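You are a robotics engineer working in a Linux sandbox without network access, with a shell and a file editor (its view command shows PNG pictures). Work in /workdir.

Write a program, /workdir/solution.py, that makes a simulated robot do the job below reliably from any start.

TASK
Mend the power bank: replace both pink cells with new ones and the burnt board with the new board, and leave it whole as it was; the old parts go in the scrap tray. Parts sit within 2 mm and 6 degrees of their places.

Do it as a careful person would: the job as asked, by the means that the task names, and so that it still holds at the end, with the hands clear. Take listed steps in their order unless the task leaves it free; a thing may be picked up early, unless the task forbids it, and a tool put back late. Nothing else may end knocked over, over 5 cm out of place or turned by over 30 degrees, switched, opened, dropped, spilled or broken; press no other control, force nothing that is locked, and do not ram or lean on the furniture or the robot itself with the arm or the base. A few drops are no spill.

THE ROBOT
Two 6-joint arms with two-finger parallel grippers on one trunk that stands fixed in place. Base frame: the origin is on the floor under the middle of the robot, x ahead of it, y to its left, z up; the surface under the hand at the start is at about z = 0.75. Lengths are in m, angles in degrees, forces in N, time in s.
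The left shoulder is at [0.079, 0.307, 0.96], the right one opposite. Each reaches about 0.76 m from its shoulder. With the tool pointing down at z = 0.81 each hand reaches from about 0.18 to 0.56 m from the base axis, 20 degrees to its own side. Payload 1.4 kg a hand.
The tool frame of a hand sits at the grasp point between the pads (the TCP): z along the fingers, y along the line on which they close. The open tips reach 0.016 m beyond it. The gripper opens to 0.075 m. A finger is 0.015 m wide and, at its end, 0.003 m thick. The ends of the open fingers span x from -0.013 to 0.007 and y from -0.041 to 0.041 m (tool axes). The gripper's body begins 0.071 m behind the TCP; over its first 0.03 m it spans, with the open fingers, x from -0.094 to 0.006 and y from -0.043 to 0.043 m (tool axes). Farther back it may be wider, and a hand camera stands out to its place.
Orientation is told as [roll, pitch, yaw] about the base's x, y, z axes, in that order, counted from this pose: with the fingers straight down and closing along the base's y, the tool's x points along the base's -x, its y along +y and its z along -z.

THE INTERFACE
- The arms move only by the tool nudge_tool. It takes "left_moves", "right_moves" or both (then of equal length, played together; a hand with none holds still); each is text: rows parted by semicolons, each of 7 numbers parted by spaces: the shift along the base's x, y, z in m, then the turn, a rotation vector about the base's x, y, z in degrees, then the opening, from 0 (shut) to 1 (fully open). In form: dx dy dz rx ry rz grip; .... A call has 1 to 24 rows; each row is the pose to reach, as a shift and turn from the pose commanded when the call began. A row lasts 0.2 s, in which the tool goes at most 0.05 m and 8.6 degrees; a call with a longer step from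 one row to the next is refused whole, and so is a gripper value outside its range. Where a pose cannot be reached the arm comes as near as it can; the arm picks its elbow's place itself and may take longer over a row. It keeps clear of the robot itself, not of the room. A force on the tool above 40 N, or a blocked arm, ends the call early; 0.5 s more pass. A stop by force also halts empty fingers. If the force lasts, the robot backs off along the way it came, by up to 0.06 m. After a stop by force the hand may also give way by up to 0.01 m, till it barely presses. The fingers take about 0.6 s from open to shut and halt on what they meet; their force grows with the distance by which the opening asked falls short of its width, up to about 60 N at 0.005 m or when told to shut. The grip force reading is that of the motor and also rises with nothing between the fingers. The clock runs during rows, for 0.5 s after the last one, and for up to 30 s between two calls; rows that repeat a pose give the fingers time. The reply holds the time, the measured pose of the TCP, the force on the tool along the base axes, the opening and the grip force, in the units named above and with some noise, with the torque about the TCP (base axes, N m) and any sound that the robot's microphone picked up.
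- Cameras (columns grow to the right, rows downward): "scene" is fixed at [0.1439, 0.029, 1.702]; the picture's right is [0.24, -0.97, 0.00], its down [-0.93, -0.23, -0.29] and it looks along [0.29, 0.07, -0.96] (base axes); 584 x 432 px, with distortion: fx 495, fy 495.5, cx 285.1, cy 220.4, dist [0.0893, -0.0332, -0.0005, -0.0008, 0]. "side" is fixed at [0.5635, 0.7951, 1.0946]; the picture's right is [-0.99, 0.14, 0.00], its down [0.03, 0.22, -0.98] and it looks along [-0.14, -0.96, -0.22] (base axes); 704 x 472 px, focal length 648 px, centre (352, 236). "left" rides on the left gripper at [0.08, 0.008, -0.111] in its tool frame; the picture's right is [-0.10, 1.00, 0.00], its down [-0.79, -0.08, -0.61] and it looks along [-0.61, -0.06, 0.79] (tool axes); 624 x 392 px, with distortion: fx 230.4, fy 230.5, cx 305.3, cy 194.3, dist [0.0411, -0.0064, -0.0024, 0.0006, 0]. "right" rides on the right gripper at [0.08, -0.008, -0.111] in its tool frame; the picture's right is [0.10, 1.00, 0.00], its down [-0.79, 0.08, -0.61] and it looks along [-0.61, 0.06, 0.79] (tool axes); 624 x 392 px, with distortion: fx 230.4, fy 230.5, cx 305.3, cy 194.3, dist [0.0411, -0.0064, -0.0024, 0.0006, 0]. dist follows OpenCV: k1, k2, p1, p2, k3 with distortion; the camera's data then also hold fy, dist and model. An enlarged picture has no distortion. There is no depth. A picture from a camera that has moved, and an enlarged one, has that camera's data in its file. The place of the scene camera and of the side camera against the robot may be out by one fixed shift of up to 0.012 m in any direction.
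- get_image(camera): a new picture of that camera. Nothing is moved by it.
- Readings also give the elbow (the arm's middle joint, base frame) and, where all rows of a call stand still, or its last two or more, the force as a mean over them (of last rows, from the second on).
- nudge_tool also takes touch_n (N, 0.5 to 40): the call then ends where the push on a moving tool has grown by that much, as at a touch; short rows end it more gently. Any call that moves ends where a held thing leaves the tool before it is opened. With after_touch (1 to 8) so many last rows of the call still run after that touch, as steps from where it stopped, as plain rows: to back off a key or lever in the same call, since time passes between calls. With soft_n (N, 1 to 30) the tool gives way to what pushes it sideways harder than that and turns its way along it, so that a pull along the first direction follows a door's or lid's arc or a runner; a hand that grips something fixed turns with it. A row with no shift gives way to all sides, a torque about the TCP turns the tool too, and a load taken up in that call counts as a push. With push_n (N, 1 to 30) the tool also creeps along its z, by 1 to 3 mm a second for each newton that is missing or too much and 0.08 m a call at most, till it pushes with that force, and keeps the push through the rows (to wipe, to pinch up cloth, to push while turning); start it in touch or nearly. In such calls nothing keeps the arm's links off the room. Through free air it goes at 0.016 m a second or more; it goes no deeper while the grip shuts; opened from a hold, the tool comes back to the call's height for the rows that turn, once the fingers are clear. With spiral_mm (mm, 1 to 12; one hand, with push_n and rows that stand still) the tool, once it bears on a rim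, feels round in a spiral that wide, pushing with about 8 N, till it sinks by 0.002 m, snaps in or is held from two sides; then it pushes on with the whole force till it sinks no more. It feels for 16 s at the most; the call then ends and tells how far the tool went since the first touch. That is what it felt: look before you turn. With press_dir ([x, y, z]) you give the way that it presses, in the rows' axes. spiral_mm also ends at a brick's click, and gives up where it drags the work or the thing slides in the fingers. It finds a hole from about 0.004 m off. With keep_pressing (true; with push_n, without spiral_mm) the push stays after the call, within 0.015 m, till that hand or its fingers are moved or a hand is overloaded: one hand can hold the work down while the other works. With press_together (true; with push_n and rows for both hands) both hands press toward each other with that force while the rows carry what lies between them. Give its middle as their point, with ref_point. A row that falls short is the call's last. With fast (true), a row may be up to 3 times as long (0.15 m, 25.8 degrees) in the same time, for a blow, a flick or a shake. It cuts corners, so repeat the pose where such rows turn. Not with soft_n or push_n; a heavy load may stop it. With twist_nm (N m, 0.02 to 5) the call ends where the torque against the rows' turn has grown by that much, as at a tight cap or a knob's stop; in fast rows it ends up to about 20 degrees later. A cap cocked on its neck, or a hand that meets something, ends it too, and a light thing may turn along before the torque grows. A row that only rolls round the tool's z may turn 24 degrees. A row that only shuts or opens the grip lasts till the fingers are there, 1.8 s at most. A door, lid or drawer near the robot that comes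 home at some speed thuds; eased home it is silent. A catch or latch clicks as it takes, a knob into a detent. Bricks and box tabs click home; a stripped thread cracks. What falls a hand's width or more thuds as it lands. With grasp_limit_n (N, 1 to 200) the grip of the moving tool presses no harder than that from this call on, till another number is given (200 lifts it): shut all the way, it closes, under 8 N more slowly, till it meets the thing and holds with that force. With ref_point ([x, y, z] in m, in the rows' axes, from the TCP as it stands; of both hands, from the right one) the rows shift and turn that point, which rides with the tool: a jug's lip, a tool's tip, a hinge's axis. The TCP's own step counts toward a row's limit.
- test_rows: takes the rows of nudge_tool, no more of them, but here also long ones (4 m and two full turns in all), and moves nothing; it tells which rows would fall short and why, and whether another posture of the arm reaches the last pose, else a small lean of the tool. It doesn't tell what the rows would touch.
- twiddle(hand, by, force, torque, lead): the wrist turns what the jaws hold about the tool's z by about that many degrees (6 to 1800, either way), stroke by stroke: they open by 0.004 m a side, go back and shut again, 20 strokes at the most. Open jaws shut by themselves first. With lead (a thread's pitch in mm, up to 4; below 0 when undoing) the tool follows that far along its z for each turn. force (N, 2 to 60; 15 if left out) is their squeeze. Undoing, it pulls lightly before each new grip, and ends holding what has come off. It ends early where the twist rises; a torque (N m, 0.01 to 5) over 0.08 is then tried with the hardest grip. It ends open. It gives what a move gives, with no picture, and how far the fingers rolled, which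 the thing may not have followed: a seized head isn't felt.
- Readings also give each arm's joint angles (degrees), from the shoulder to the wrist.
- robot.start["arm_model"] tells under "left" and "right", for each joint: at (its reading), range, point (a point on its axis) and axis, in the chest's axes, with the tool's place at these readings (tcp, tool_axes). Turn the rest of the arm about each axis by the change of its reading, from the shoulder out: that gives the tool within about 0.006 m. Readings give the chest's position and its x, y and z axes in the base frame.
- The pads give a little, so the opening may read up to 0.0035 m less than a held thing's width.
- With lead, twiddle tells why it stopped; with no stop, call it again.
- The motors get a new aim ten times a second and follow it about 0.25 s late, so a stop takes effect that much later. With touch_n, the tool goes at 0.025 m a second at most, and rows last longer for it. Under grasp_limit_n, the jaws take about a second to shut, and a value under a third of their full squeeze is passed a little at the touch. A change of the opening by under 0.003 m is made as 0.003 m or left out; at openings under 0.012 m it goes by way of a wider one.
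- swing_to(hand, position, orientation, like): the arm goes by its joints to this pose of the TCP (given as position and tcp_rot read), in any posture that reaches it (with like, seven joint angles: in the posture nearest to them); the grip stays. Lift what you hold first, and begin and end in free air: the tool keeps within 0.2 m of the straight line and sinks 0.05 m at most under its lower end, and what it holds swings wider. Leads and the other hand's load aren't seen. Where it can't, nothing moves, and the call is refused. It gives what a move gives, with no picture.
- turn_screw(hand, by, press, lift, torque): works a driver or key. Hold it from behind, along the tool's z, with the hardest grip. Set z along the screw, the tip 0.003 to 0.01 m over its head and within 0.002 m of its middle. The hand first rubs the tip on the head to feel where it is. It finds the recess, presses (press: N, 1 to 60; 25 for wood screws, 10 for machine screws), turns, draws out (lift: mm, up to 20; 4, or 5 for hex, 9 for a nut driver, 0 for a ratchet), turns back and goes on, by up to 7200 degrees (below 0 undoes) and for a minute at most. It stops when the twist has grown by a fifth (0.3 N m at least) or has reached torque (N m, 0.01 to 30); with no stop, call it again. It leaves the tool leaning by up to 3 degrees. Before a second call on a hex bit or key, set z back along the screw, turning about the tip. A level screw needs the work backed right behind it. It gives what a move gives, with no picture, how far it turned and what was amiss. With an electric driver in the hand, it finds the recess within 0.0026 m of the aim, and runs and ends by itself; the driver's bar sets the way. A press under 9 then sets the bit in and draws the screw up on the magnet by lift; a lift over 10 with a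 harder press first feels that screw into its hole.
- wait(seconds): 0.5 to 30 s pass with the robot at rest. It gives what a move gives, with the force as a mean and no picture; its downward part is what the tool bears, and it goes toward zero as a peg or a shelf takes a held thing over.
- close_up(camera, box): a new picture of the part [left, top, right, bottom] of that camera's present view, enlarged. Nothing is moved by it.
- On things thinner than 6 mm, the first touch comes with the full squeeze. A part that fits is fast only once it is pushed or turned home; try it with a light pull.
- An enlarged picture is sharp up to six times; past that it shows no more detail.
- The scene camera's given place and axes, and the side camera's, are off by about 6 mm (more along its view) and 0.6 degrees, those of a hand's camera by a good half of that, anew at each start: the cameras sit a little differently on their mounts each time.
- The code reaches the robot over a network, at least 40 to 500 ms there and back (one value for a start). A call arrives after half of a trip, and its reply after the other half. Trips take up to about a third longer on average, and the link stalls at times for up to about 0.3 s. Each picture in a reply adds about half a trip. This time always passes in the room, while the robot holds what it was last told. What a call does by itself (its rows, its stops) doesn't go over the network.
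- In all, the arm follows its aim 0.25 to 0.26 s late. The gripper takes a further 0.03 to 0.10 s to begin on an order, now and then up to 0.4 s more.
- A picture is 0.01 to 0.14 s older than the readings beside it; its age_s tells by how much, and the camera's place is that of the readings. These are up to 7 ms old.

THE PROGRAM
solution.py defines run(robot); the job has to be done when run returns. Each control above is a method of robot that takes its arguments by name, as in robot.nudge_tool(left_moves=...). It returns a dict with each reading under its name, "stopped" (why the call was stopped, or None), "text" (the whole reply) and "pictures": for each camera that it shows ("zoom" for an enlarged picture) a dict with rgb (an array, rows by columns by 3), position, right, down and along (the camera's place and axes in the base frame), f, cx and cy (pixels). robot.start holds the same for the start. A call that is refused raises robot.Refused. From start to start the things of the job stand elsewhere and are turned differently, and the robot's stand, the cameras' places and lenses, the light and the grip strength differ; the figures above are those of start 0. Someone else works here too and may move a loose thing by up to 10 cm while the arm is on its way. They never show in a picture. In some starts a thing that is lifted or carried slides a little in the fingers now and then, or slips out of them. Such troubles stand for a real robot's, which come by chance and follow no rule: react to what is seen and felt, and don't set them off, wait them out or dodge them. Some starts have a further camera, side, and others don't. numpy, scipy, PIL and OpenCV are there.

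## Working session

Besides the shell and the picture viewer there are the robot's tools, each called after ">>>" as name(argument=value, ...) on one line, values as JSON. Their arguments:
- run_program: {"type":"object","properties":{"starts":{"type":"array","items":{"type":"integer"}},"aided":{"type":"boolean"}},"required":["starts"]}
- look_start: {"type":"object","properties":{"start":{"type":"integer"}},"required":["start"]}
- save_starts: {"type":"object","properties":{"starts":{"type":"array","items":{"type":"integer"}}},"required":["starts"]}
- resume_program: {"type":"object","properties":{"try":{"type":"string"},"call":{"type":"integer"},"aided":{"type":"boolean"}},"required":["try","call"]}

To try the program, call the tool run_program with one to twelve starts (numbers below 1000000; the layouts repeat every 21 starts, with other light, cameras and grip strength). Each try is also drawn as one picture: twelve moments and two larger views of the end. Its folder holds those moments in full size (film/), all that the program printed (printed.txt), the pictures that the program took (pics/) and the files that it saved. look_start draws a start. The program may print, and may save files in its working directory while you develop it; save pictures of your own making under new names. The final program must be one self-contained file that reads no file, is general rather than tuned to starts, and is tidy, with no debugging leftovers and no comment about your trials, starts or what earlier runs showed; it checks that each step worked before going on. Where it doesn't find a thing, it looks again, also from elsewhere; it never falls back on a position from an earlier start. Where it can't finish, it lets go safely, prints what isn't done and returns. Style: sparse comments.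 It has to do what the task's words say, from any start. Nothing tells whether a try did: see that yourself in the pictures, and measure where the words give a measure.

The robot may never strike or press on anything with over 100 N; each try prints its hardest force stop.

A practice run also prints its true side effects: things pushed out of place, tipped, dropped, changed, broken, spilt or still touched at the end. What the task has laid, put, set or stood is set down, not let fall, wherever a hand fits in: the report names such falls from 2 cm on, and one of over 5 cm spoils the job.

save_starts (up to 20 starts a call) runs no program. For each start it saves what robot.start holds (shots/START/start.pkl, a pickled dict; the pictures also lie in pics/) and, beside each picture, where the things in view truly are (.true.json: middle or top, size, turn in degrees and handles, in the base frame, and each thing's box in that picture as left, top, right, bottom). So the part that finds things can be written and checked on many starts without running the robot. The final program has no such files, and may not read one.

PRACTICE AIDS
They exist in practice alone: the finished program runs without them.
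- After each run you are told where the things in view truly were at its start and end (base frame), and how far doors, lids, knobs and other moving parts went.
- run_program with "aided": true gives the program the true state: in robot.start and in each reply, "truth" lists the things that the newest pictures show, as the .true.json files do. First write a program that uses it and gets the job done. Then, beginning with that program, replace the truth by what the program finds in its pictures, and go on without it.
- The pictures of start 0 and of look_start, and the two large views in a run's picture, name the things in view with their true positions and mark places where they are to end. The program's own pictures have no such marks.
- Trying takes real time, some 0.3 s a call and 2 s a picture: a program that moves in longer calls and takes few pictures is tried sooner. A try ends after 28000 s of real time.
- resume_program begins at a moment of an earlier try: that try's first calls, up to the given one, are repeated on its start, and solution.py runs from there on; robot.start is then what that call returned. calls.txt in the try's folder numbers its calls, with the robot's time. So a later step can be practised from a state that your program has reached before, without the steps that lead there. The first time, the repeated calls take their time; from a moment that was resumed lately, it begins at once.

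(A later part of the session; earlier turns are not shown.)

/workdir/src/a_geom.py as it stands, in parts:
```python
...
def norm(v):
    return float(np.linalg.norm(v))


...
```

View /workdir/v/a.png

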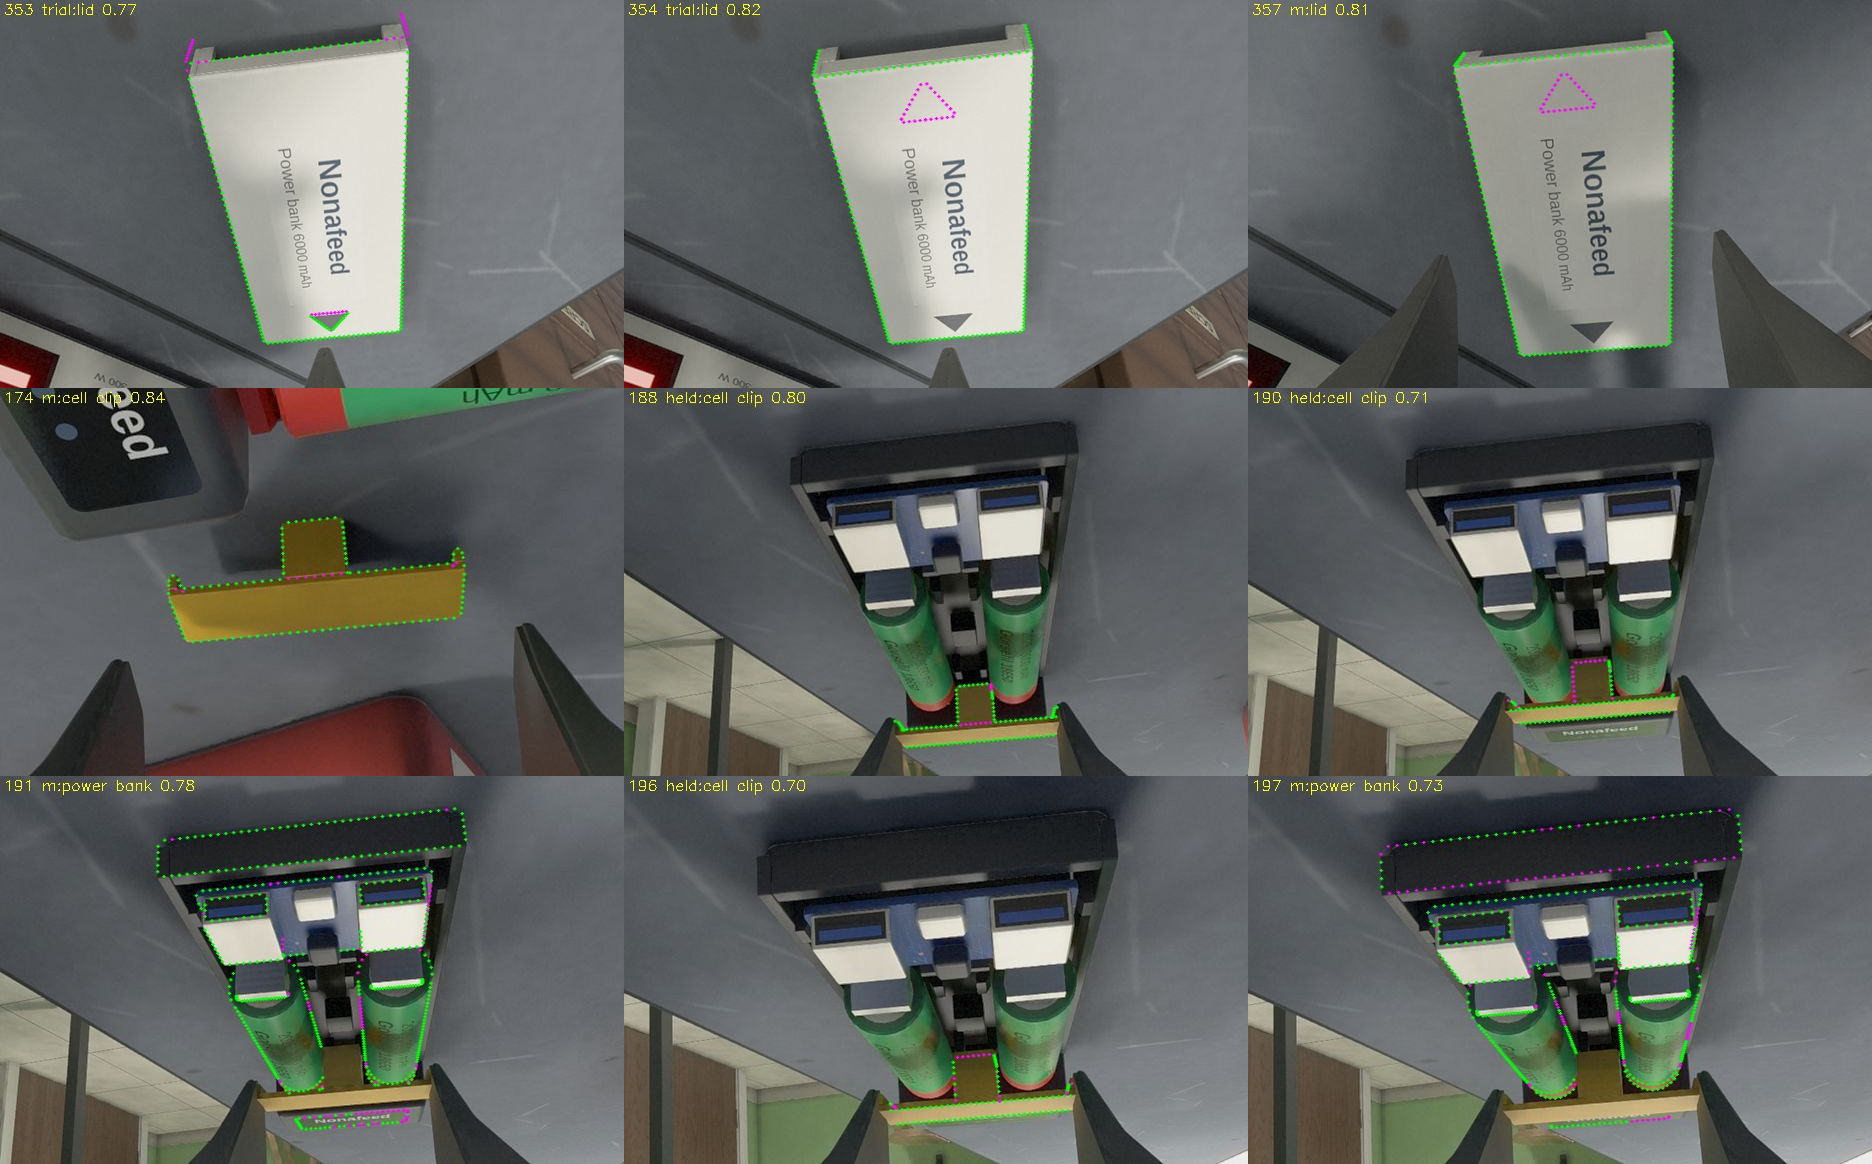

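```bash
cd /workdir && sed -n '/^def find_edges/,$p' src/c_vision.py; cat > t23.py <<'E'
import glob,re,numpy as np
n=0
for lg in sorted(glob.glob('runs/04[67]*/log.txt')+glob.glob('runs/05[0248]*/log.txt')):
    for l in open(lg):
        m=re.match(r'    f(\d+) (\w) held:(.*) (-?\d\.\d\d) (\d+) \[(.*)\]',l)
        if m and float(m[4])>=0.55 and int(m[5])>=20:
            v=np.array(m[6].split(),float); n+=1
            if (np.linalg.norm(v[3:])>3.5 or np.linalg.norm(v[:3])>4) and not ('134' in lg and int(m[1])>360): print(lg[5:17],l.strip())
print(n)
E
python3 t23.py
```

```text
def find_edges(view, T, rows, reach):
    """For each outline point: its normal, the pixel where the edge is, and how clear it is."""
    u, along, n = edge_normals(view, T, rows)
    s = np.arange(-reach - 2, reach + 2.1, 0.5)
    t = np.linspace(-2, 2, 5)
    at = u[:, None, None] + s[None, :, None, None] * n[:, None, None] + t[None, None, :, None] * along[:, None, None]
    profile = view.sample(at, 0.7).mean(2)
    step, c = contrast(profile[:, :-4], profile[:, 4:], rows)
    s = s[2:-2]
    peak = np.zeros_like(step, bool)
    peak[:, 1:-1] = (step[:, 1:-1] >= step[:, :-2]) & (step[:, 1:-1] > step[:, 2:]) & (step[:, 1:-1] > 0)
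    merit = np.where(peak, np.sqrt(np.abs(c)) * np.exp(-0.5 * (s / reach) ** 2), 0)
    k = np.clip(merit.argmax(1), 1, len(s) - 2)
    i = np.arange(len(rows))
    a, b, d = step[i, k - 1], step[i, k], step[i, k + 1]
    offset = s[k] + 0.5 * np.clip((a - d) / np.minimum(2 * (a - 2 * b + d), -1e-6), -0.5, 0.5)
    clear = np.where(merit[i, k] > 0, np.clip((c[i, k] - 0.025) / 0.12, 0, 1), 0)
    return n, u + offset[:, None] * n, clear


class Fit:
    def __init__(self, T, info=None, share=0.0, count=0, merit=-1.0):
        self.T, self.share, self.count, self.merit = T, share, count, merit
        self.info = np.zeros((6, 6)) if info is None else info


def spread(shift, height, tilt, yaw):
    """Information matrix of a pose known within these mm and degrees."""
    return np.diag(sigmas(shift, height, tilt, yaw) ** -2)


def refine(view, shape, T, anchor, prior, hidden_by, rounds):
    """Draw the outline onto the nearest edges, looking for them within so many mm in each round."""
    scale = view.f[0] * MM / norm(T[:3, 3] - view.eye)
    for i, reach in enumerate(rounds):
        if i < 2:
            rows = shape.outline(view, T, hidden_by)
        if len(rows) < 8:
            return Fit(T)
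        width = max(2.5, round(reach * scale))
        n, found, clear = find_edges(view, T, rows, width)
        J = np.einsum("ni,nij->nj", n, pixel_motion(view, T, rows))
        weight = np.abs(rows[:, 12])
        miss = (n * (found - view.project(apply(T, rows[:, :3])))).sum(1)
        step, pull = np.zeros(6), prior @ gap(anchor, T)
        for tolerance in width * np.array([0.9, 0.6, 0.45, 0.4]):
            w = clear * weight / (0.8 + 0.1 * width) ** 2 / (1 + ((miss - J @ step) / tolerance) ** 2) ** 2
            info = (J * w[:, None]).T @ J
            step = np.linalg.solve(info + prior, J.T @ (w * miss) + pull)
        T, miss = nudged(T, step), np.abs(miss - J @ step) / max(1.3, 0.4 * scale)
    good = (miss < 1) & (clear > 0.3)
    merit = (weight * clear / (1 + miss ** 4)).sum() / (weight.sum() + 10)
    return Fit(T, info, float(weight[good].sum() / weight.sum()), int(good.sum()), float(merit))


def fit(view, shape, T, prior, hidden_by=(), reach=3 * MM, swing=3.0, depth=0.0):
    """The pose near T at which a shape best matches the edges in the picture."""
    def best(start, reach, swing, rounds):
        starts = search(view, shape, start, hidden_by, reach, swing, 4)
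        return max((refine(view, shape, S, T, prior, hidden_by, rounds) for S in starts), key=lambda f: f.merit)

    if reach <= 4 * MM:
        return best(T, reach, swing, CLOSE)
    nearer = unit(view.eye - T[:3, 3]) * depth
    rough = max((best(shifted(T, k * nearer), reach, swing, WIDE) for k in ((0, 1, -1) if depth else (0,))),
                key=lambda f: f.merit)
    return max(rough, best(rough.T, 3 * MM, min(swing, 3.0), CLOSE), key=lambda f: f.merit)
046_start46/ f105 l held:new cell 0.88 60 [-0.8 4.2 -0.8 -0.4 -0.1 -0.9]
046_start46/ f106 l held:new cell 0.84 55 [ 0.7 -4.4 -0.9 0.5 0.1 -0.6]
046_start46/ f108 l held:new cell 0.86 59 [ 0.1 -4.7 -0.8 0.4 0. -0.6]
046_start46/ f110 l held:new cell 0.86 58 [ 0.4 -4.1 -0.3 0.6 0.1 -0.6]
046_start46/ f112 l held:new cell 0.85 60 [ 0.9 -4.5 -1.2 0.7 0.1 -0.6]
046_start50/ f141 r held:burnt board 0.56 41 [ 0.1 -2.2 0.9 4.2 0.5 -0.3]
046_start50/ f179 l held:cell clip 0.79 94 [-0. -0.3 -0.1 3.2 -2.3 1.1]
046_start51/ f90 l held:pink cell 0.63 54 [ 0.2 -4. -0.7 1.5 -0.1 -0.4]
046_start52/ f161 r held:burnt board 0.58 85 [ 2.3 4.4 -1.9 -7.7 6.2 1.5]
046_start53/ f53 l held:pink cell 0.63 50 [-0.5 -5.7 -0.6 1.2 -0. -0.5]
046_start53/ f55 l held:pink cell 0.68 49 [-0.7 -4.5 0.3 1.5 -0.1 -0.4]
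047_start81/ f206 l held:cell clip 0.83 83 [-1.3 -0.5 0.1 -3.4 3.3 -0.1]
050_start111 f68 l held:new cell 0.76 52 [ 1.8 -3.2 1.6 0.3 0.2 0.6]
050_start113 f117 l held:pink cell 0.58 44 [ 2.8 -7.2 0.1 1.8 0.8 -1. ]
052_start106 f229 l held:new board 0.77 122 [ 0.5 -0.2 0.4 -4. 1.3 -0.3]
052_start106 f231 l held:new board 0.72 114 [ 0.5 -0.1 0.8 -3.5 1.3 -0.5]
052_start106 f233 l held:new board 0.77 119 [ 0.4 -0.7 0.9 -4.4 1.6 -0.4]
054_start131 f95 l held:pink cell 0.59 45 [-0.1 0.1 2.4 3.7 -2.8 -0.1]
058_start134 f190 l held:cell clip 0.71 81 [ 0.4 -1.1 -0.2 5.5 -1.3 0.1]
058_start134 f226 l held:cell clip 0.75 95 [ 0.1 2. -0.1 -5.4 0.8 0.2]
058_start134 f228 l held:cell clip 0.76 96 [-0.3 -2.8 -0.1 5.4 -1.4 1.3]
058_start134 f339 l held:cell clip 0.79 86 [ 0.1 0.1 -0.6 4.9 -1.6 0. ]
058_start134 f341 l held:cell clip 0.83 99 [ 0. 0.2 -0.3 -5.5 0.7 0.6]
058_start137 f114 l held:burnt board 0.57 83 [11.4 -2.3 -9.9 1. 3.6 0.8]
058_start138 f245 r held:lid 0.81 137 [-0.6 -0.9 -6.9 -1.1 0.5 0.5]
058_start138 f256 r held:lid 0.75 143 [-0.9 -1.6 0.3 -4.4 3.8 -0.1]
058_start139 f152 l held:new board 0.80 126 [-0.7 -0.4 -0.2 -6.1 0.1 -0.4]
058_start139 f160 l held:new board 0.72 106 [ 0.7 -0.6 0.7 -3.5 -1.1 0.7]
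058_start139 f164 l held:new board 0.83 128 [ 0.1 -0.9 1.1 -5.3 -0.1 -0.1]
2255
```

```bash
cd /workdir && wc -l src/*.py && cat build.sh && ls runs | tail -15 && cat offl.py && cat t22.py && cat t23.py
```

```text
   156 src/a_geom.py
   292 src/b_arm.py
   316 src/c_vision.py
   105 src/d_shapes.py
   102 src/e_colour.py
   319 src/f_sight.py
   233 src/g_room.py
   263 src/h_plan.py
   526 src/i_job.py
  2312 total
#!/bin/sh
# build.sh final | dev ['python line']
cd /workdir
case $1 in
final) cat src/*.py > solution.py;;
dev) cat src/*.py devhook.py > solution.py; echo "$2" >> solution.py;;
esac
python3 -c "import ast;ast.parse(open('solution.py').read())"
python3 -m pyflakes solution.py 2>/dev/null | head
054_start128
054_start129
054_start130
054_start131
054_start132
054_start133
055_start131
056_start131
057_start110
058_start134
058_start135
058_start136
058_start137
058_start138
058_start139
# offline: load a state dump with the current sources
from dev import *
import types
G={'__name__':'sol'}
import glob
exec(''.join(open(f).read() for f in sorted(glob.glob('src/*.py')))+open('devhook.py').read(),G)
globals().update({k:G[k] for k in G if not k.startswith('__')})
def J(run,c=None):
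    fs=sorted(glob.glob(f'runs/{run}/s[0-9]*.pkl')); f=fs[0] if c is None else f'runs/{run}/s{c:04d}.pkl'
    j=undump(f); DEV['job']=j
    for o,k,v in ((j.room,'shunned',[]),(j,'fitted',[]),(j,'setbacks',0),(j.link,'unsnapped',0)):
        if not hasattr(o,k): setattr(o,k,v)
    return j
def F(run,i):
    d=undump(f'runs/{run}/f{i:04d}.pkl'); v=d['v']; v.rgb=cv2.imdecode(v.rgb,1).astype(np.float32)
    d['full']=d['shape']
    if d['shape'] is CASE:
        sh=[s for s in d['seats'] if s[1]=='lid'] or d['seats']; d['full']=CASE.joined([(a,SEATS[b]) for a,b in sh])
    return d
def fits(pat,what):
    import re
    for lg in sorted(glob.glob(f'runs/{pat}/log.txt')):
        for l in open(lg):
            m=re.match(r'    f(\d+) (\w) (.*) (-?\d\.\d\d) (\d+) ',l)
            if m and re.search(what,m[3]): yield lg.split('/')[1],int(m[1]),m[2],m[3],float(m[4])
from offl import *
for run,i in (('054_start131',213),('052_start110',None),('051_start106',53)):
    if i is None: i=[k for r,k,c,n,m in fits(run,'held:power')][0]
    d=F(run,i)
    for dz in (0,8,16,24):
        T=shifted(d['T0'],-dz*MM*UP)
        r=fit(d['v'],d['full'],T,spread(3,5,5,2),d['h'],reach=7*MM,swing=2,depth=6*MM)
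        print(run,dz,'%.2f'%r.merit,r.count,gap(r.T,d['T0'])*S6)
import glob,re,numpy as np
n=0
for lg in sorted(glob.glob('runs/04[67]*/log.txt')+glob.glob('runs/05[0248]*/log.txt')):
    for l in open(lg):
        m=re.match(r'    f(\d+) (\w) held:(.*) (-?\d\.\d\d) (\d+) \[(.*)\]',l)
        if m and float(m[4])>=0.55 and int(m[5])>=20:
            v=np.array(m[6].split(),float); n+=1
            if (np.linalg.norm(v[3:])>3.5 or np.linalg.norm(v[:3])>4) and not ('134' in lg and int(m[1])>360): print(lg[5:17],l.strip())
print(n)
```

```bash
cd /workdir && grep -n "def \|^class " src/i_job.py
```

```text
10:def around(T, reach):
14:class Job:
15:    def __init__(self, robot):
36:    def go(self, arm, q):
41:    def park(self, arm):
45:    def travel(self, arm, T):
51:    def study_fingers(self, arm):
57:    def survey(self):
79:    def spot_things(self, view):
84:    def viewpoints(self):
96:    def find(self, thing):
106:    def check(self, arm, thing, stray=0.2):
112:    def approach(self, arm, goal, watch):
129:    def descend(self, arm, goal, watch, stops, looks=()):
139:    def rise(self, arm, height):
142:    def close_on(self, arm, thing, leg):
146:        def goal():
171:    def check_load(self, arm):
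175:    def pick_up(self, thing, leg):
185:    def put_below(self, arm):
194:    def lean_on(self, arm, spot):
196:        def goal():
204:    def hold_case(self, arm, hold, newtons):
211:    def let_case_go(self):
218:    def empty_seats(self):
221:    def pull_out(self, part, leg):
247:    def release(self, arm, opening=None):
252:    def set_down(self, thing, target, base=None):
256:        def goal():
284:    def push_home(self, arm, unsnapped):
292:    def put_in(self, part, seat):
295:            def goal():
320:    def push_again(self, part):
331:    def carry(self, thing, poses, costs=np.zeros(1), seat=None, base=None, aside=False):
346:    def to_seat(self, part, seat, aside=False):
349:    def lay_aside(self, thing, lean=0):
357:    def known(self, *things):
364:    def book_scrap(self, part):
370:    def inspect_tray(self):
379:    def step(self):
424:    def choose_station(self, seats):
432:    def note_home(self):
437:    def case_astray(self):
443:    def trace(self, part, seat):
454:    def recover(self):
477:    def work(self):
494:    def let_go(self, arm):
505:    def undone(self):
512:    def mend(self):
525:def run(robot):
```

```bash
cd /workdir && cat src/f_sight.py
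```

```text
# ---------------------------------------------------------------- keeping track of things

def column_gap(level, rise):
    """Distance to an upright body, from the signed distances to its outline and to its top."""
    return np.hypot(np.maximum(level, 0), np.maximum(rise, 0)) + np.minimum(np.maximum(level, rise), 0)


def outline_gap(P, T, low, high):
    """Level signed distance to a box that lies about flat at T."""
    d = np.abs((P[..., :2] - T[:2, 3]) @ turn(2, yaw_of(T))[:2, :2] - (low + high)[:2] / 2) - (high - low)[:2] / 2
    return column_gap(d[..., 0], d[..., 1])


def footprint(shape, margin=0.0):
    """Points over a shape's plan, with a margin on the sides where the fingers go."""
    low, high = shape.low - (0, margin, 0), shape.high + (0, margin, 0)
    xs, ys = (np.linspace(low[i], high[i], 2 + int((high[i] - low[i]) / 0.017)) for i in (0, 1))
    return np.array([(x, y, 0) for x in xs for y in ys])


def innovation(found, T, prior, noise):
    """What the picture alone says of the step from T to the fitted pose, and how far that can be trusted."""
    covariance = np.linalg.inv(found.info + spread(500, 500, 500, 500))
    miss = covariance @ (found.info + prior) @ gap(found.T, T)
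    return miss, covariance * max(1, found.count / 15) + np.diag(noise ** 2)


def lies_otherwise(view, shape, found, hidden):
    """Whether a picture that matches the clip only fairly shows it lying on another of its faces."""
    return found.merit < 0.8 and any(fit(view, other, T, spread(10, 6, 5, 10), hidden, 9 * MM, 10).merit > found.merit + 0.1
                                     for other in CLIPS if other is not shape for T in (found.T, found.T @ turn(2, 180)))


class Thing:
    """Something on the bench: loose, in a hand, or riding on a base (seated in the case, or in the tray)."""

    def __init__(self, name, kind, shape):
        self.name, self.kind, self.shape = name, kind, shape
        self.rest = TABLE + {"cell": 9 * MM, "board": 6 * MM}.get(kind, 0)
        self.lost, self.width = True, 0.0
        self.stuck = self.balked = 0
        self.base = self.offset = self.seat = self.arm = self.before_camera = self.as_taken = None

    @property
    def in_hand(self):
        return self.arm.mount @ self.before_camera

    def freed(self):
        if self.arm:
            self.arm.load = None
        self.base = self.seat = self.arm = None
        self.lost = False

    def taken(self, arm, in_hand):
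        self.freed()
        self.arm, arm.load, self.width = arm, self, arm.width
        self.before_camera = self.as_taken = inv(arm.mount) @ in_hand

    def rides(self, base, offset, seat=None):
        self.freed()
        self.base, self.offset, self.seat = base, offset, seat


class Sight:
    def __init__(self, robot):
        self.link, self.estimate = Link(robot), Estimate()
        self.arms = {hand: Arm(self.link, self.estimate, hand) for hand in HANDS}
        self.case = Thing("power bank", "case", CASE)
        self.things = []
        self.lenses = {}
        for camera in ("scene",) + HANDS:
            picture = (robot.start.get("pictures") or {}).get(camera)
            if picture is None:
                picture = self.link.call("get_image", camera=camera)["pictures"][camera]
            lens = View(picture)
            if camera in HANDS:
                lens.T = inv(self.arms[camera].reading) @ lens.T
            self.lenses[camera] = lens
        self.estimate.set("scene", self.lenses["scene"].T, sigmas(7, 10, 0.7, 0.7))

    def where(self, thing):
        if thing.arm:
            return thing.arm.T @ thing.in_hand
        if thing.base:
            return self.where(thing.base) @ thing.offset
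        return self.estimate.value[thing]

    def note(self, thing, T, sigma):
        """The thing now lies loose at about T."""
        thing.freed()
        self.estimate.set(thing, T, sigma)
        if thing not in self.things:
            self.things.append(thing)

    def shape_of(self, thing):
        if thing is not self.case:
            return thing.shape
        seated = [t for t in self.things if t.seat]
        shown = [t for t in seated if t.seat == "lid"] or seated
        return CASE.joined([(t.shape, SEATS[t.seat]) for t in shown])

    def on_case(self, thing, T):
        """Whether a loose part at T has fallen onto the case."""
        if thing is self.case or thing.kind == "tray" or self.case not in self.things:
            return False
        return outline_gap(apply(T, footprint(thing.shape)), self.where(self.case), CASE.low, CASE.high).min() < -6 * MM

    def place(self, view):
        """Correct the pose that a picture gives for its camera, by the latest knowledge."""
        lens, arm = self.lenses[view.camera].T, self.arms.get(view.camera)
        if arm:
            view.T = fk(arm.hand, ik(arm.hand, view.given @ inv(lens)) + arm.error) @ arm.mount @ lens
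        else:
            view.T = self.estimate.value["scene"] @ inv(lens) @ view.given
        return view

    def lens(self, camera):
        """The view of a camera as it stands; it holds no new picture."""
        view, arm = copy.copy(self.lenses[camera]), self.arms.get(camera)
        view.T = arm.T @ arm.mount @ view.T if arm else self.estimate.value["scene"]
        return view

    def snap(self, camera, points=None, margin=0.01):
        """A new picture from a camera at rest, enlarged to the given points."""
        def take():
            if points is None:
                return View(self.link.call("get_image", camera=camera)["pictures"][camera], camera)
            return View(self.link.call("close_up", camera=camera, box=self.frame(camera, points, margin))["pictures"]["zoom"], camera)

        view = take()
        arm, lens = self.arms.get(camera), self.lenses[camera]
        if arm and norm(apply(arm.reading, lens.eye) - view.eye) > 0.9 * MM:
            arm.rest()
            view = take()
            lens.T = inv(arm.reading) @ view.T
        return self.place(view)

    def frame(self, camera, points, margin):
        lens = self.lens(camera)
        u = lens.project(points)
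        scale = lens.f[0] / norm(np.mean(points, 0) - lens.eye)
        low, high = np.maximum(u.min(0) - margin * scale, 0), np.minimum(u.max(0) + margin * scale, lens.size)
        half = lens.size * np.clip(((high - low) / lens.size).max(), max(1 / 6, 0.18 * MM * scale), 1) / 2
        middle = np.clip((low + high) / 2, half, lens.size - half)
        return [int(v) for v in np.r_[middle - half, middle + half]]

    def blockers(self, thing, T):
        solids = []
        for arm in self.arms.values():
            solids += finger_shape(round(arm.width)).at(arm.T, 1.0 * MM)
        for other in self.things:
            if other is not thing and not (other.base or other).lost and not (other.seat and thing is self.case):
                there = self.where(other)
                if norm(there[:3, 3] - T[:3, 3]) < 0.16:
                    solids += other.shape.at(there, MM * (0.8 if other.arm else 0 if other.seat or other is self.case else 4))
        return solids

    def errors(self, camera, thing):
        """How the filter's unknowns move a thing against the camera."""
        p = self.where(thing)[:3, 3]
        if camera == "scene":
            return {thing: np.eye(6), "scene": -lever(p - self.estimate.value["scene"][:3, 3])}
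        arm = self.arms[camera]
        T = arm.T
        A = lever(p - T[:3, 3])
        joints = -A @ jacobian(camera, arm.q) * DEG
        return {thing: np.eye(6), (camera, "zero"): joints, (camera, "play"): joints,
                (camera, "mount"): -A @ np.kron(np.eye(2), T[:3, :3])}

    def doubt(self, camera, thing):
        return math.sqrt(self.estimate.doubt(self.errors(camera, thing))[:3, :3].trace())

    def measure(self, view, thing, stray=0.2):
        """Fit a loose thing, which may have strayed by so many mm, and tell the filter; True if it was seen."""
        T = self.where(thing)
        self.estimate.fade(thing, np.ones(6), sigmas(stray, 0, 0, stray * 0.7))
        shape, hidden = self.shape_of(thing), self.blockers(thing, T)
        best = None
        for extra, depth in ((1.0, 0.0), (6.0, 12 * MM)):
            doubt = 2 * self.estimate.doubt(self.errors(view.camera, thing)) + np.diag(sigmas(extra, 1, 0.4, extra) ** 2)
            prior = np.linalg.inv(doubt)
            found = fit(view, shape, T, prior, hidden, reach=min(0.035, 1.7 * math.sqrt(doubt[:3, :3].trace()) + MM),
                        swing=min(15.0, 2 * math.sqrt(doubt[5, 5]) / DEG + 1), depth=depth)
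            least = best[0].merit + 0.08 if best else 0.5 + 0.15 * ramp(apart(found.T, T), 0.01, 0.02)
            if found.count >= 25 and found.merit >= least:
                best = found, prior
                if found.merit >= (0.62 if math.sqrt(doubt[2, 2]) < 4 * MM else 0.8):
                    break
        if best is None or shape in CLIPS and lies_otherwise(view, shape, best[0], hidden):
            return False
        self.learn(view, thing, *best)
        return True

    def learn(self, view, thing, found, prior):
        T = self.where(thing)
        parts = self.errors(view.camera, thing)
        ray = T[:3, 3] - view.eye
        far = norm(ray)
        miss, noise = innovation(found, T, prior, sigmas(0.1 + 0.6 * far, 0.15 + 1.5 * far, 0.4, 0.1))
        noise[:3, :3] += np.outer(ray, ray) * (0.012 * far) ** 2
        step = gap(found.T, T)
        shift, swing = norm(step[:3]) / MM, norm(step[3:]) / DEG + 0.3
        arm = {(view.camera, "zero"): Arm.ZERO / 2} if view.camera in HANDS else {}
        # A surprise is put down to the thing having slid, else to the arm, else to the thing having tipped.
        for doubts in ({}, {thing: sigmas(shift, 0, 0, swing)}, {thing: sigmas(2, 3, 2, 1), **arm},
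                       {thing: sigmas(shift, shift / 2, swing, swing), **arm}):
            extra = sum(parts[key] * sigma ** 2 @ parts[key].T for key, sigma in doubts.items())
            if miss @ np.linalg.solve(self.estimate.doubt(parts) + extra + noise, miss) < (22 if doubts else 14):
                break
        for key, sigma in doubts.items():
            self.estimate.fade(key, np.ones(6), sigma)
        self.estimate.update(parts, miss, noise)
        self.place(view)

    def look(self, camera, thing, stray=0.2):
        """Measure a thing, and what the camera's hand holds, in a new picture."""
        T = self.where(thing)
        points = apply(T, self.shape_of(thing).corners)
        load = self.arms[camera].load if camera in HANDS else None
        if load and norm(self.where(load)[:3, 3] - T[:3, 3]) < 0.08:
            points = np.vstack([points, apply(self.where(load), load.shape.corners)])
        else:
            load = None
        view = self.snap(camera, points, 0.006 + 2 * self.doubt(camera, thing) + 2 * stray * MM)
        if load:
            self.measure_held(view, load)
        return self.measure(view, thing, stray)

    def measure_held(self, view, thing):
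        """Fit a thing between the fingers, where it may have slid; True if it was seen there."""
        tool = thing.arm.T
        T = tool @ thing.arm.mount @ thing.as_taken
        axes = np.kron(np.eye(2), tool[:3, :3])
        firm, slid = (axes @ np.diag(np.r_[np.array([slide, 0.8, slide]) * MM, np.array([1.5, pitch, 1.5]) * DEG] ** 2) @ axes.T
                      for slide, pitch in ((1.2, 0.8), (5.0, 8.0)))
        hidden = self.blockers(thing, T)
        for doubt, reach in ((3 * firm, 3.5 * MM), (slid, 12 * MM)):
            prior = np.linalg.inv(doubt)
            found = fit(view, self.shape_of(thing), T, prior, hidden, reach=reach, swing=2)
            if found.merit >= 0.55 and found.count >= 20:
                break
        else:
            return False
        miss, noise = innovation(found, T, prior, sigmas(0.15, 0.15, 0.4, 0.2))
        doubt = firm if miss @ np.linalg.solve(firm + noise, miss) < 14 else slid
        thing.before_camera = inv(tool @ thing.arm.mount) @ nudged(T, doubt @ np.linalg.solve(doubt + noise, miss))
        if doubt is slid:
            thing.as_taken = thing.before_camera
        return True

    def see_fingers(self, arm):
        """Find how the hand's camera sits, from the outline of the fingers."""
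        key = arm.hand, "mount"
        shape = finger_shape(round(arm.width, 1))
        view = self.snap(arm.hand, apply(arm.T, [(0.004, y, z) for y in (-0.05, 0.05) for z in (0.016, -0.03)]))
        view.T = inv(arm.T) @ view.T
        doubt = self.estimate.doubt({key: np.eye(6)})
        prior = np.linalg.inv(doubt + np.diag(sigmas(0.3, 0.3, 0.1, 0.1) ** 2))
        outline = Shape(shape.parts, shape.solids[-1:])
        found = fit(view, outline, np.eye(4), prior, reach=2.5 * math.sqrt(doubt[1, 1]) + 2 * MM, swing=0)
        if found.share < 0.6:
            return False
        self.estimate.update({key: -np.eye(6)}, *innovation(found, np.eye(4), prior, sigmas(0.2, 0.2, 0.3, 0.3)))
        return True

    def overview(self, camera):
        """A whole picture, with the tone that the mat has in it."""
        view = self.snap(camera)
        P = grid((0.22, 0.7), (-0.32, 0.36), TABLE, 6 * MM).reshape(-1, 3)
        keep = view.shows(P)
        for arm in self.arms.values():
            for solid in finger_shape(round(arm.width)).at(arm.T, 3 * MM):
                keep &= ~solid.hides(view.eye, P)
        view.mat = usual_tone(tones(view.sample(view.project(P[keep] if keep.sum() > 50 else P)[None], 1.0))[0])
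        return view

    def spot(self, view, thing, window):
        """Search a window of an overview for a thing and make sure of it close up; True if it was found."""
        shapes = CLIPS if thing.kind == "clip" else [self.shape_of(thing)]
        doubles = [self.where(t) for t in self.things
                   if t is not thing and not t.lost and (t.shape is thing.shape or t.kind == "clip" and not t.seat)]
        heading = self.where(thing)[:3, 0] if thing in self.things else np.zeros(3)
        lie = np.array({"cell": (3, 2), "board": (6, 2), "clip": (2, 2), "lid": (1.5, 1)}.get(thing.kind, (0.3, 0.2)))

        def fresh(T):
            return all(norm((T - double)[:2, 3]) > 0.014 for double in doubles)

        def trial(zoom, shape, T):
            found = fit(zoom, shape, T, prior, self.blockers(thing, T), 9 * MM, 10, 0.01 * perched)
            paint = painted(zoom, shape, found.T)
            return found.merit + 0.4 * paint + 0.02 * (T[:3, 0] @ heading) + 0.08 * (shape is CLIP), found, paint, shape, T

        level = self.where(thing)[2, 3] if thing.base else thing.rest
        starts = list(filter(fresh, candidates(view, shapes[0], level, window)))
        for _ in range(4):
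            if not starts:
                break
            lead = starts[0]
            group = [T for T in starts if apart(T, lead) < 0.025][:2] + [lead @ F for F in reversals(shapes[0])]
            starts = [T for T in starts if apart(T, lead) >= 0.025]
            perched = self.on_case(thing, lead)
            if perched and not thing.base:
                group = [shifted(T, 0.01 * unit(view.eye - T[:3, 3])) for T in group]
            height, tilt = lie + 5 * perched
            prior = spread(10, height + 4, tilt + (1 if view.camera == "scene" else 3), 10)
            zoom = self.snap(view.camera, apply(np.array(group), shapes[0].corners).reshape(-1, 3), 0.015)
            zoom.mat = view.mat
            _, found, paint, shape, T = max((trial(zoom, *guess) for guess in itertools.product(shapes, group)), key=lambda t: t[0])
            if (found.merit >= 0.5 and found.count >= 25 and paint > max(0.3, 1.05 - found.merit) and fresh(found.T)
                    and view.shows(apply(found.T, shape.corners), -4).all()):
                if thing.kind == "clip":
                    thing.shape = shape
                self.note(thing, T, sigmas(40, height, tilt, 15))
                self.learn(zoom, thing, found, prior)
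                self.place(view)
                return True
        return False
```

```bash
cd /workdir && sed -n 1,345p src/i_job.py
```

```text
# ---------------------------------------------------------------- the job

WHOLE = (0.17, 0.76), (-0.38, 0.45)
PATIENCE = 20
LOOKOUTS = np.array([(5, -20, 88, 84, 90, 100), (30, -15, 88, 84, 90, 0), (35, -15, 88, 84, 90, 100)], float)


def around(T, reach):
    return [(v - reach, v + reach) for v in T[:2, 3]]


class Job:
    def __init__(self, robot):
        self.sight = Sight(robot)
        self.room = Room(self.sight)
        self.planner = Planner(self.sight, self.room)
        self.case, self.link, self.arms = self.sight.case, self.sight.link, self.planner.arms
        self.tray = Thing("scrap tray", "tray", TRAY)
        self.lid, self.clip = Thing("lid", "lid", LID), Thing("cell clip", "clip", CLIP)
        self.old = {"left cell": Thing("pink cell", "cell", OLD_CELL), "right cell": Thing("pink cell", "cell", OLD_CELL),
                    "board": Thing("burnt board", "board", OLD_BOARD)}
        self.new = {"left cell": Thing("new cell", "cell", NEW_CELL), "right cell": Thing("new cell", "cell", NEW_CELL),
                    "board": Thing("new board", "board", NEW_BOARD)}
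        for seat, part in {"lid": self.lid, "clip": self.clip, **self.old}.items():
            part.rides(self.case, SEATS[seat], seat)
            self.sight.things.append(part)
        self.home = self.station = self.holder = None
        self.attempt = self.watched = self.pulled = None
        self.pushable, self.setbacks = [], 0
        self.finger_views = dict.fromkeys(HANDS, 0)

    # ---- getting about

    def go(self, arm, q):
        arm.glide(list(self.room.way(arm, q) - arm.error))
        if arm.adrift:
            arm.settle()

    def park(self, arm):
        if not arm.load and np.abs(arm.aim - PARK).max() > 3:
            self.go(arm, PARK + arm.error)

    def travel(self, arm, T):
        other = self.planner.other(arm)
        if other is not self.holder:
            self.park(other)
        self.go(arm, ik(arm.hand, T))

    def study_fingers(self, arm):
        if not arm.load and self.finger_views[arm.hand] < 3:
            self.finger_views[arm.hand] += self.sight.see_fingers(arm)

    # ---- finding things

    def survey(self):
        for arm in self.arms:
            arm.settle()
            self.study_fingers(arm)
            arm.glide([np.r_[arm.joints[0], PARK[1:5], arm.joints[5]]])
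        for arm in self.arms:
            arm.opening = 25
            arm.glide([PARK])
            self.study_fingers(arm)
        self.spot_things(self.room.chart("scene"))
        for arm in self.arms:
            self.room.chart(arm.hand)
            arm.glide([LOOKOUTS[0]])
            for thing in (self.case, self.tray):
                if not thing.lost and self.sight.lens(arm.hand).shows(self.sight.where(thing)[:3, 3], 20):
                    self.sight.look(arm.hand, thing)
            self.spot_things(self.room.chart(arm.hand))
            arm.glide([PARK])
        self.room.discount_things()
        self.room.refresh()
        self.known(self.case, self.tray)

    def spot_things(self, view):
        for thing in (self.case, self.tray, *self.new.values()):
            if thing.lost:
                self.sight.spot(view, thing, WHOLE)

    def viewpoints(self):
        """Cameras to look with, one after another: as they stand, with the arms out of the way, then from elsewhere."""
        yield from (arm.hand for arm in self.arms if arm.T[2, 3] < 1.0)
        for arm in self.arms:
            self.park(arm)
        yield "scene"
        for q, arm in itertools.product(LOOKOUTS, self.arms):
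            if not arm.load:
                arm.glide([q])
                yield arm.hand
                arm.glide([PARK])

    def find(self, thing):
        windows = [WHOLE]
        if thing in self.sight.things:
            windows.insert(0, around(self.sight.where(thing), 0.16))
        for window in windows:
            for camera in self.viewpoints():
                if self.sight.spot(self.sight.overview(camera), thing, window):
                    return
        raise Trouble("the %s cannot be found" % thing.name)

    def check(self, arm, thing, stray=0.2):
        if not self.sight.look(arm.hand, thing, stray):
            raise Missing(thing)

    # ---- single steps

    def approach(self, arm, goal, watch):
        """Come to 30 mm over goal(), which follows what the hand's camera learns of the thing watched."""
        self.attempt, self.watched = (arm, goal()), watch
        if arm.load:
            heights = [44, 30] if watch else [30]
        else:
            heights = [110, 60, 30] if self.sight.doubt(arm.hand, watch) > 7 * MM else [60, 30]
        self.travel(arm, arm.above(goal(), heights[0]))
        self.study_fingers(arm)
        for height in heights:
            if height != heights[0]:
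                arm.move(arm.above(goal(), height))
            if watch:
                self.check(arm, watch, 3 if height == heights[0] else 0.3)
        if norm(gap(goal(), self.attempt[1])[:3]) > 0.03:
            raise Trouble("the %s has been moved" % watch.name)

    def descend(self, arm, goal, watch, stops, looks=()):
        """Creep down until the hand bears on something; returns how many mm it is then over goal()."""
        for height in stops:
            arm.creep(arm.above(goal(), height))
            if arm.force[2] < -5.5:
                break
            if height in looks:
                self.sight.look(arm.hand, watch)
        return gap(arm.T, goal())[2] / MM

    def rise(self, arm, height):
        arm.move(arm.above(arm.T, height))

    def close_on(self, arm, thing, leg):
        """Grip a thing; returns its pose in the tool's frame."""
        watch = thing.base if thing.seat else thing

        def goal():
            return self.sight.where(thing) @ leg.roll @ leg.grasp

        opening, width = gape(thing, yaw_of(leg.roll)), GRIPS[thing.kind][4]
        arm.opening = opening
        self.approach(arm, goal, watch)
        self.descend(arm, goal, watch, (23, 17, 11, 7, 4, 2, 0), (17, 7))
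        for slack in (1.0, 1.0, 1.2, 1.5, 1.8):
            miss = gap(goal(), arm.T) / MM
            if (norm(miss[:2]) > 1.5 * slack or abs(miss[2]) > 1.2 * slack) and arm.force[2] > -5.5:
                arm.creep(goal())
        if gap(arm.T, goal())[2] > 3 * MM:
            raise Trouble("the fingers do not get down beside the %s" % thing.name)
        arm.grip(0)
        if thing.seat and arm.width > width + 2:
            # A fingertip has caught the wall of the case as well.
            arm.grip(opening)
            self.rise(arm, 2)
            arm.grip(0)
        if not -3 < arm.width - width < 4:
            arm.grip(opening)
            raise Trouble("the fingers missed the %s" % thing.name)
        in_hand = inv(arm.T) @ self.sight.where(thing) @ leg.roll
        return nudged(inv(leg.grasp), gap(in_hand, inv(leg.grasp)) * (1, 0, 1, 0, 1, 0))

    def check_load(self, arm):
        thing = arm.load
        return self.sight.measure_held(self.sight.snap(arm.hand, apply(self.sight.where(thing), thing.shape.corners), 0.008), thing)

    def pick_up(self, thing, leg):
        in_hand = self.close_on(leg.arm, thing, leg)
        if thing is self.case:
            self.note_home()
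        thing.taken(leg.arm, in_hand)
        self.rise(leg.arm, 30)
        if not self.check_load(leg.arm) and thing is self.case and not self.setbacks:
            self.put_below(leg.arm)
            raise Trouble("the %s slid in the fingers" % thing.name)

    def put_below(self, arm):
        """Lay what a hand holds on whatever is right under it."""
        height = (arm.T[2, 3] - TABLE) / MM
        floor = shifted(arm.T, -height * MM * UP)
        self.descend(arm, lambda: floor, None, np.arange(height, 0, -5))
        self.release(arm)
        arm.load.freed()
        self.rise(arm, 50)

    def lean_on(self, arm, spot):
        """Rest the shut fingertips on a spot of the case."""
        def goal():
            return self.sight.where(self.case) @ spot

        arm.opening = 0
        self.approach(arm, goal, self.case)
        if self.descend(arm, goal, self.case, (18, 9, 3, -2, -5)) > 8:
            raise Trouble("something is in the way of the fingertips")

    def hold_case(self, arm, hold, newtons):
        self.lean_on(arm, hold)
        self.holder = arm
        arm.press(newtons)
        if abs(gap(arm.T, self.sight.where(self.case) @ hold)[2]) > 0.015:
            raise Trouble("the hand missed the end of the case")

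    def let_case_go(self):
        arm, self.holder = self.holder, None
        if arm:
            arm.relax()
            self.rise(arm, 18)
            self.park(arm)

    def empty_seats(self):
        return len(SEATS) - sum(part.seat is not None for part in self.sight.things)

    def pull_out(self, part, leg):
        arm, holder = leg.arm, self.planner.other(leg.arm)
        self.hold_case(holder, leg.hold, min(HOLD_N[part.kind] + 4 * part.stuck, 26))
        self.pulled = part, part.seat
        in_hand = self.close_on(arm, part, leg)
        start, aim = arm.T, fk(arm.hand, arm.aim)
        unsnapped = min(self.link.unsnapped, self.empty_seats())
        for lift in range(8, 81, 8):
            arm.glide([ik(arm.hand, arm.above(aim, lift))])
            moved, popped = gap(arm.T, start), self.link.unsnapped > unsnapped
            # A hand that rises with no pop is tipping the case.
            if moved[2] > (0.009 if popped else 0.005) or not popped and norm(moved[:2]) > 0.012:
                break
        if not popped or moved[2] < 0.009 or arm.width < GRIPS[part.kind][4] - 5:
            part.stuck += 1
            self.note_home()
            arm.glide([ik(arm.hand, aim)], 0.012)
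            self.release(arm, gape(part))
            raise Trouble("the %s did not come loose" % part.name)
        part.taken(arm, in_hand)
        part.stuck = 0
        self.link.unsnapped = max(self.link.unsnapped, self.empty_seats())
        arm.move(arm.above(start, 36))
        self.let_case_go()
        self.check_load(arm)

    def release(self, arm, opening=None):
        """Open a little with no force on the thing held."""
        arm.relax()
        arm.grip(opening or arm.width + 10)

    def set_down(self, thing, target, base=None):
        arm = thing.arm
        offset = inv(self.sight.where(base)) @ target if base else target

        def goal():
            return (self.sight.where(base) @ offset if base else target) @ inv(thing.in_hand)

        self.approach(arm, goal, base)
        # A second early touch is put down to the thing having slid in the fingers, unless it may be the tray's rim.
        slack = 7 if not thing.balked else 21 if base else 26
        if self.descend(arm, goal, base, (20, 12, 6, 2, -2, -4)) > slack:
            thing.balked += 1
            raise Trouble("something is in the way of the %s" % thing.name)
        for _ in range(3):
            height = arm.T[2, 3]
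            arm.press(4)
            if arm.T[2, 3] > height - 1.5 * MM:
                break
        else:
            raise Trouble("nothing bears the %s there" % thing.name)
        T = self.sight.where(thing)
        self.release(arm)
        if base:
            thing.rides(base, inv(self.sight.where(base)) @ T)
        else:
            self.sight.note(thing, flat(*T[:2, 3], target[2, 3], yaw_of(T)), sigmas(2, 0.5, 0.3, 2))
        self.rise(arm, 50)
        if tilt_of(target) > 45:
            thing.lost = True
        elif not base:
            self.check(arm, thing)

    def push_home(self, arm, unsnapped):
        """Press harder and harder until fewer catches than so many are open."""
        for newtons in (6, 12, 18, 25):
            if self.link.unsnapped < unsnapped:
                break
            arm.press(newtons)
        return self.link.unsnapped < unsnapped

    def put_in(self, part, seat):
        arm = part.arm
        for attempt, shift in enumerate((0, 0, -0.8, 0.8)):
            def goal():
                return self.sight.where(self.case) @ shifted(SEATS[seat], (shift * MM, 0, 0)) @ inv(part.in_hand)

            if attempt == 0:
                self.approach(arm, goal, self.case)
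            else:
                arm.move(arm.above(goal(), 28))
                self.check(arm, self.case, 1)
            unsnapped = self.link.unsnapped
            height = self.descend(arm, goal, self.case, (24, 19, 14, 10, 7, 4, 1, -2), (19, 10))
            # A cell sticks between its contacts and would lift the case: if it is not home, it is left to a fingertip.
            if height < 8 and (self.push_home(arm, unsnapped) or part.kind == "cell"):
                break
            arm.relax()
        else:
            raise Trouble("the %s does not snap in" % part.name)
        grasp = inv(part.in_hand)
        self.release(arm)
        part.rides(self.case, SEATS[seat], seat)
        self.pushable += [part, part]
        self.sight.look(arm.hand, self.case, 1)
        for height in (6, 45):
            arm.move(arm.above(self.sight.where(part) @ grasp, height))
        self.check(arm, self.case, 1)

    def push_again(self, part):
        arm, spot = self.planner.push(part)
        unsnapped = self.link.unsnapped
        self.lean_on(arm, spot)
        self.push_home(arm, unsnapped)
        arm.relax()
        self.rise(arm, 50)
        self.pushable.remove(part)

    # ---- what to do next

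    def carry(self, thing, poses, costs=np.zeros(1), seat=None, base=None, aside=False):
        """Do the next part of bringing a thing to one of the poses; True once it is there."""
        leg = self.planner.leg(thing, poses, costs, seat is not None, aside)
        if thing.seat:
            self.pull_out(thing, leg)
        elif not thing.arm:
            self.pick_up(thing, leg)
        elif leg.last and seat:
            self.put_in(thing, seat)
            return True
        else:
            self.set_down(thing, leg.target, base if leg.last else None)
            return leg.last
        return False
```

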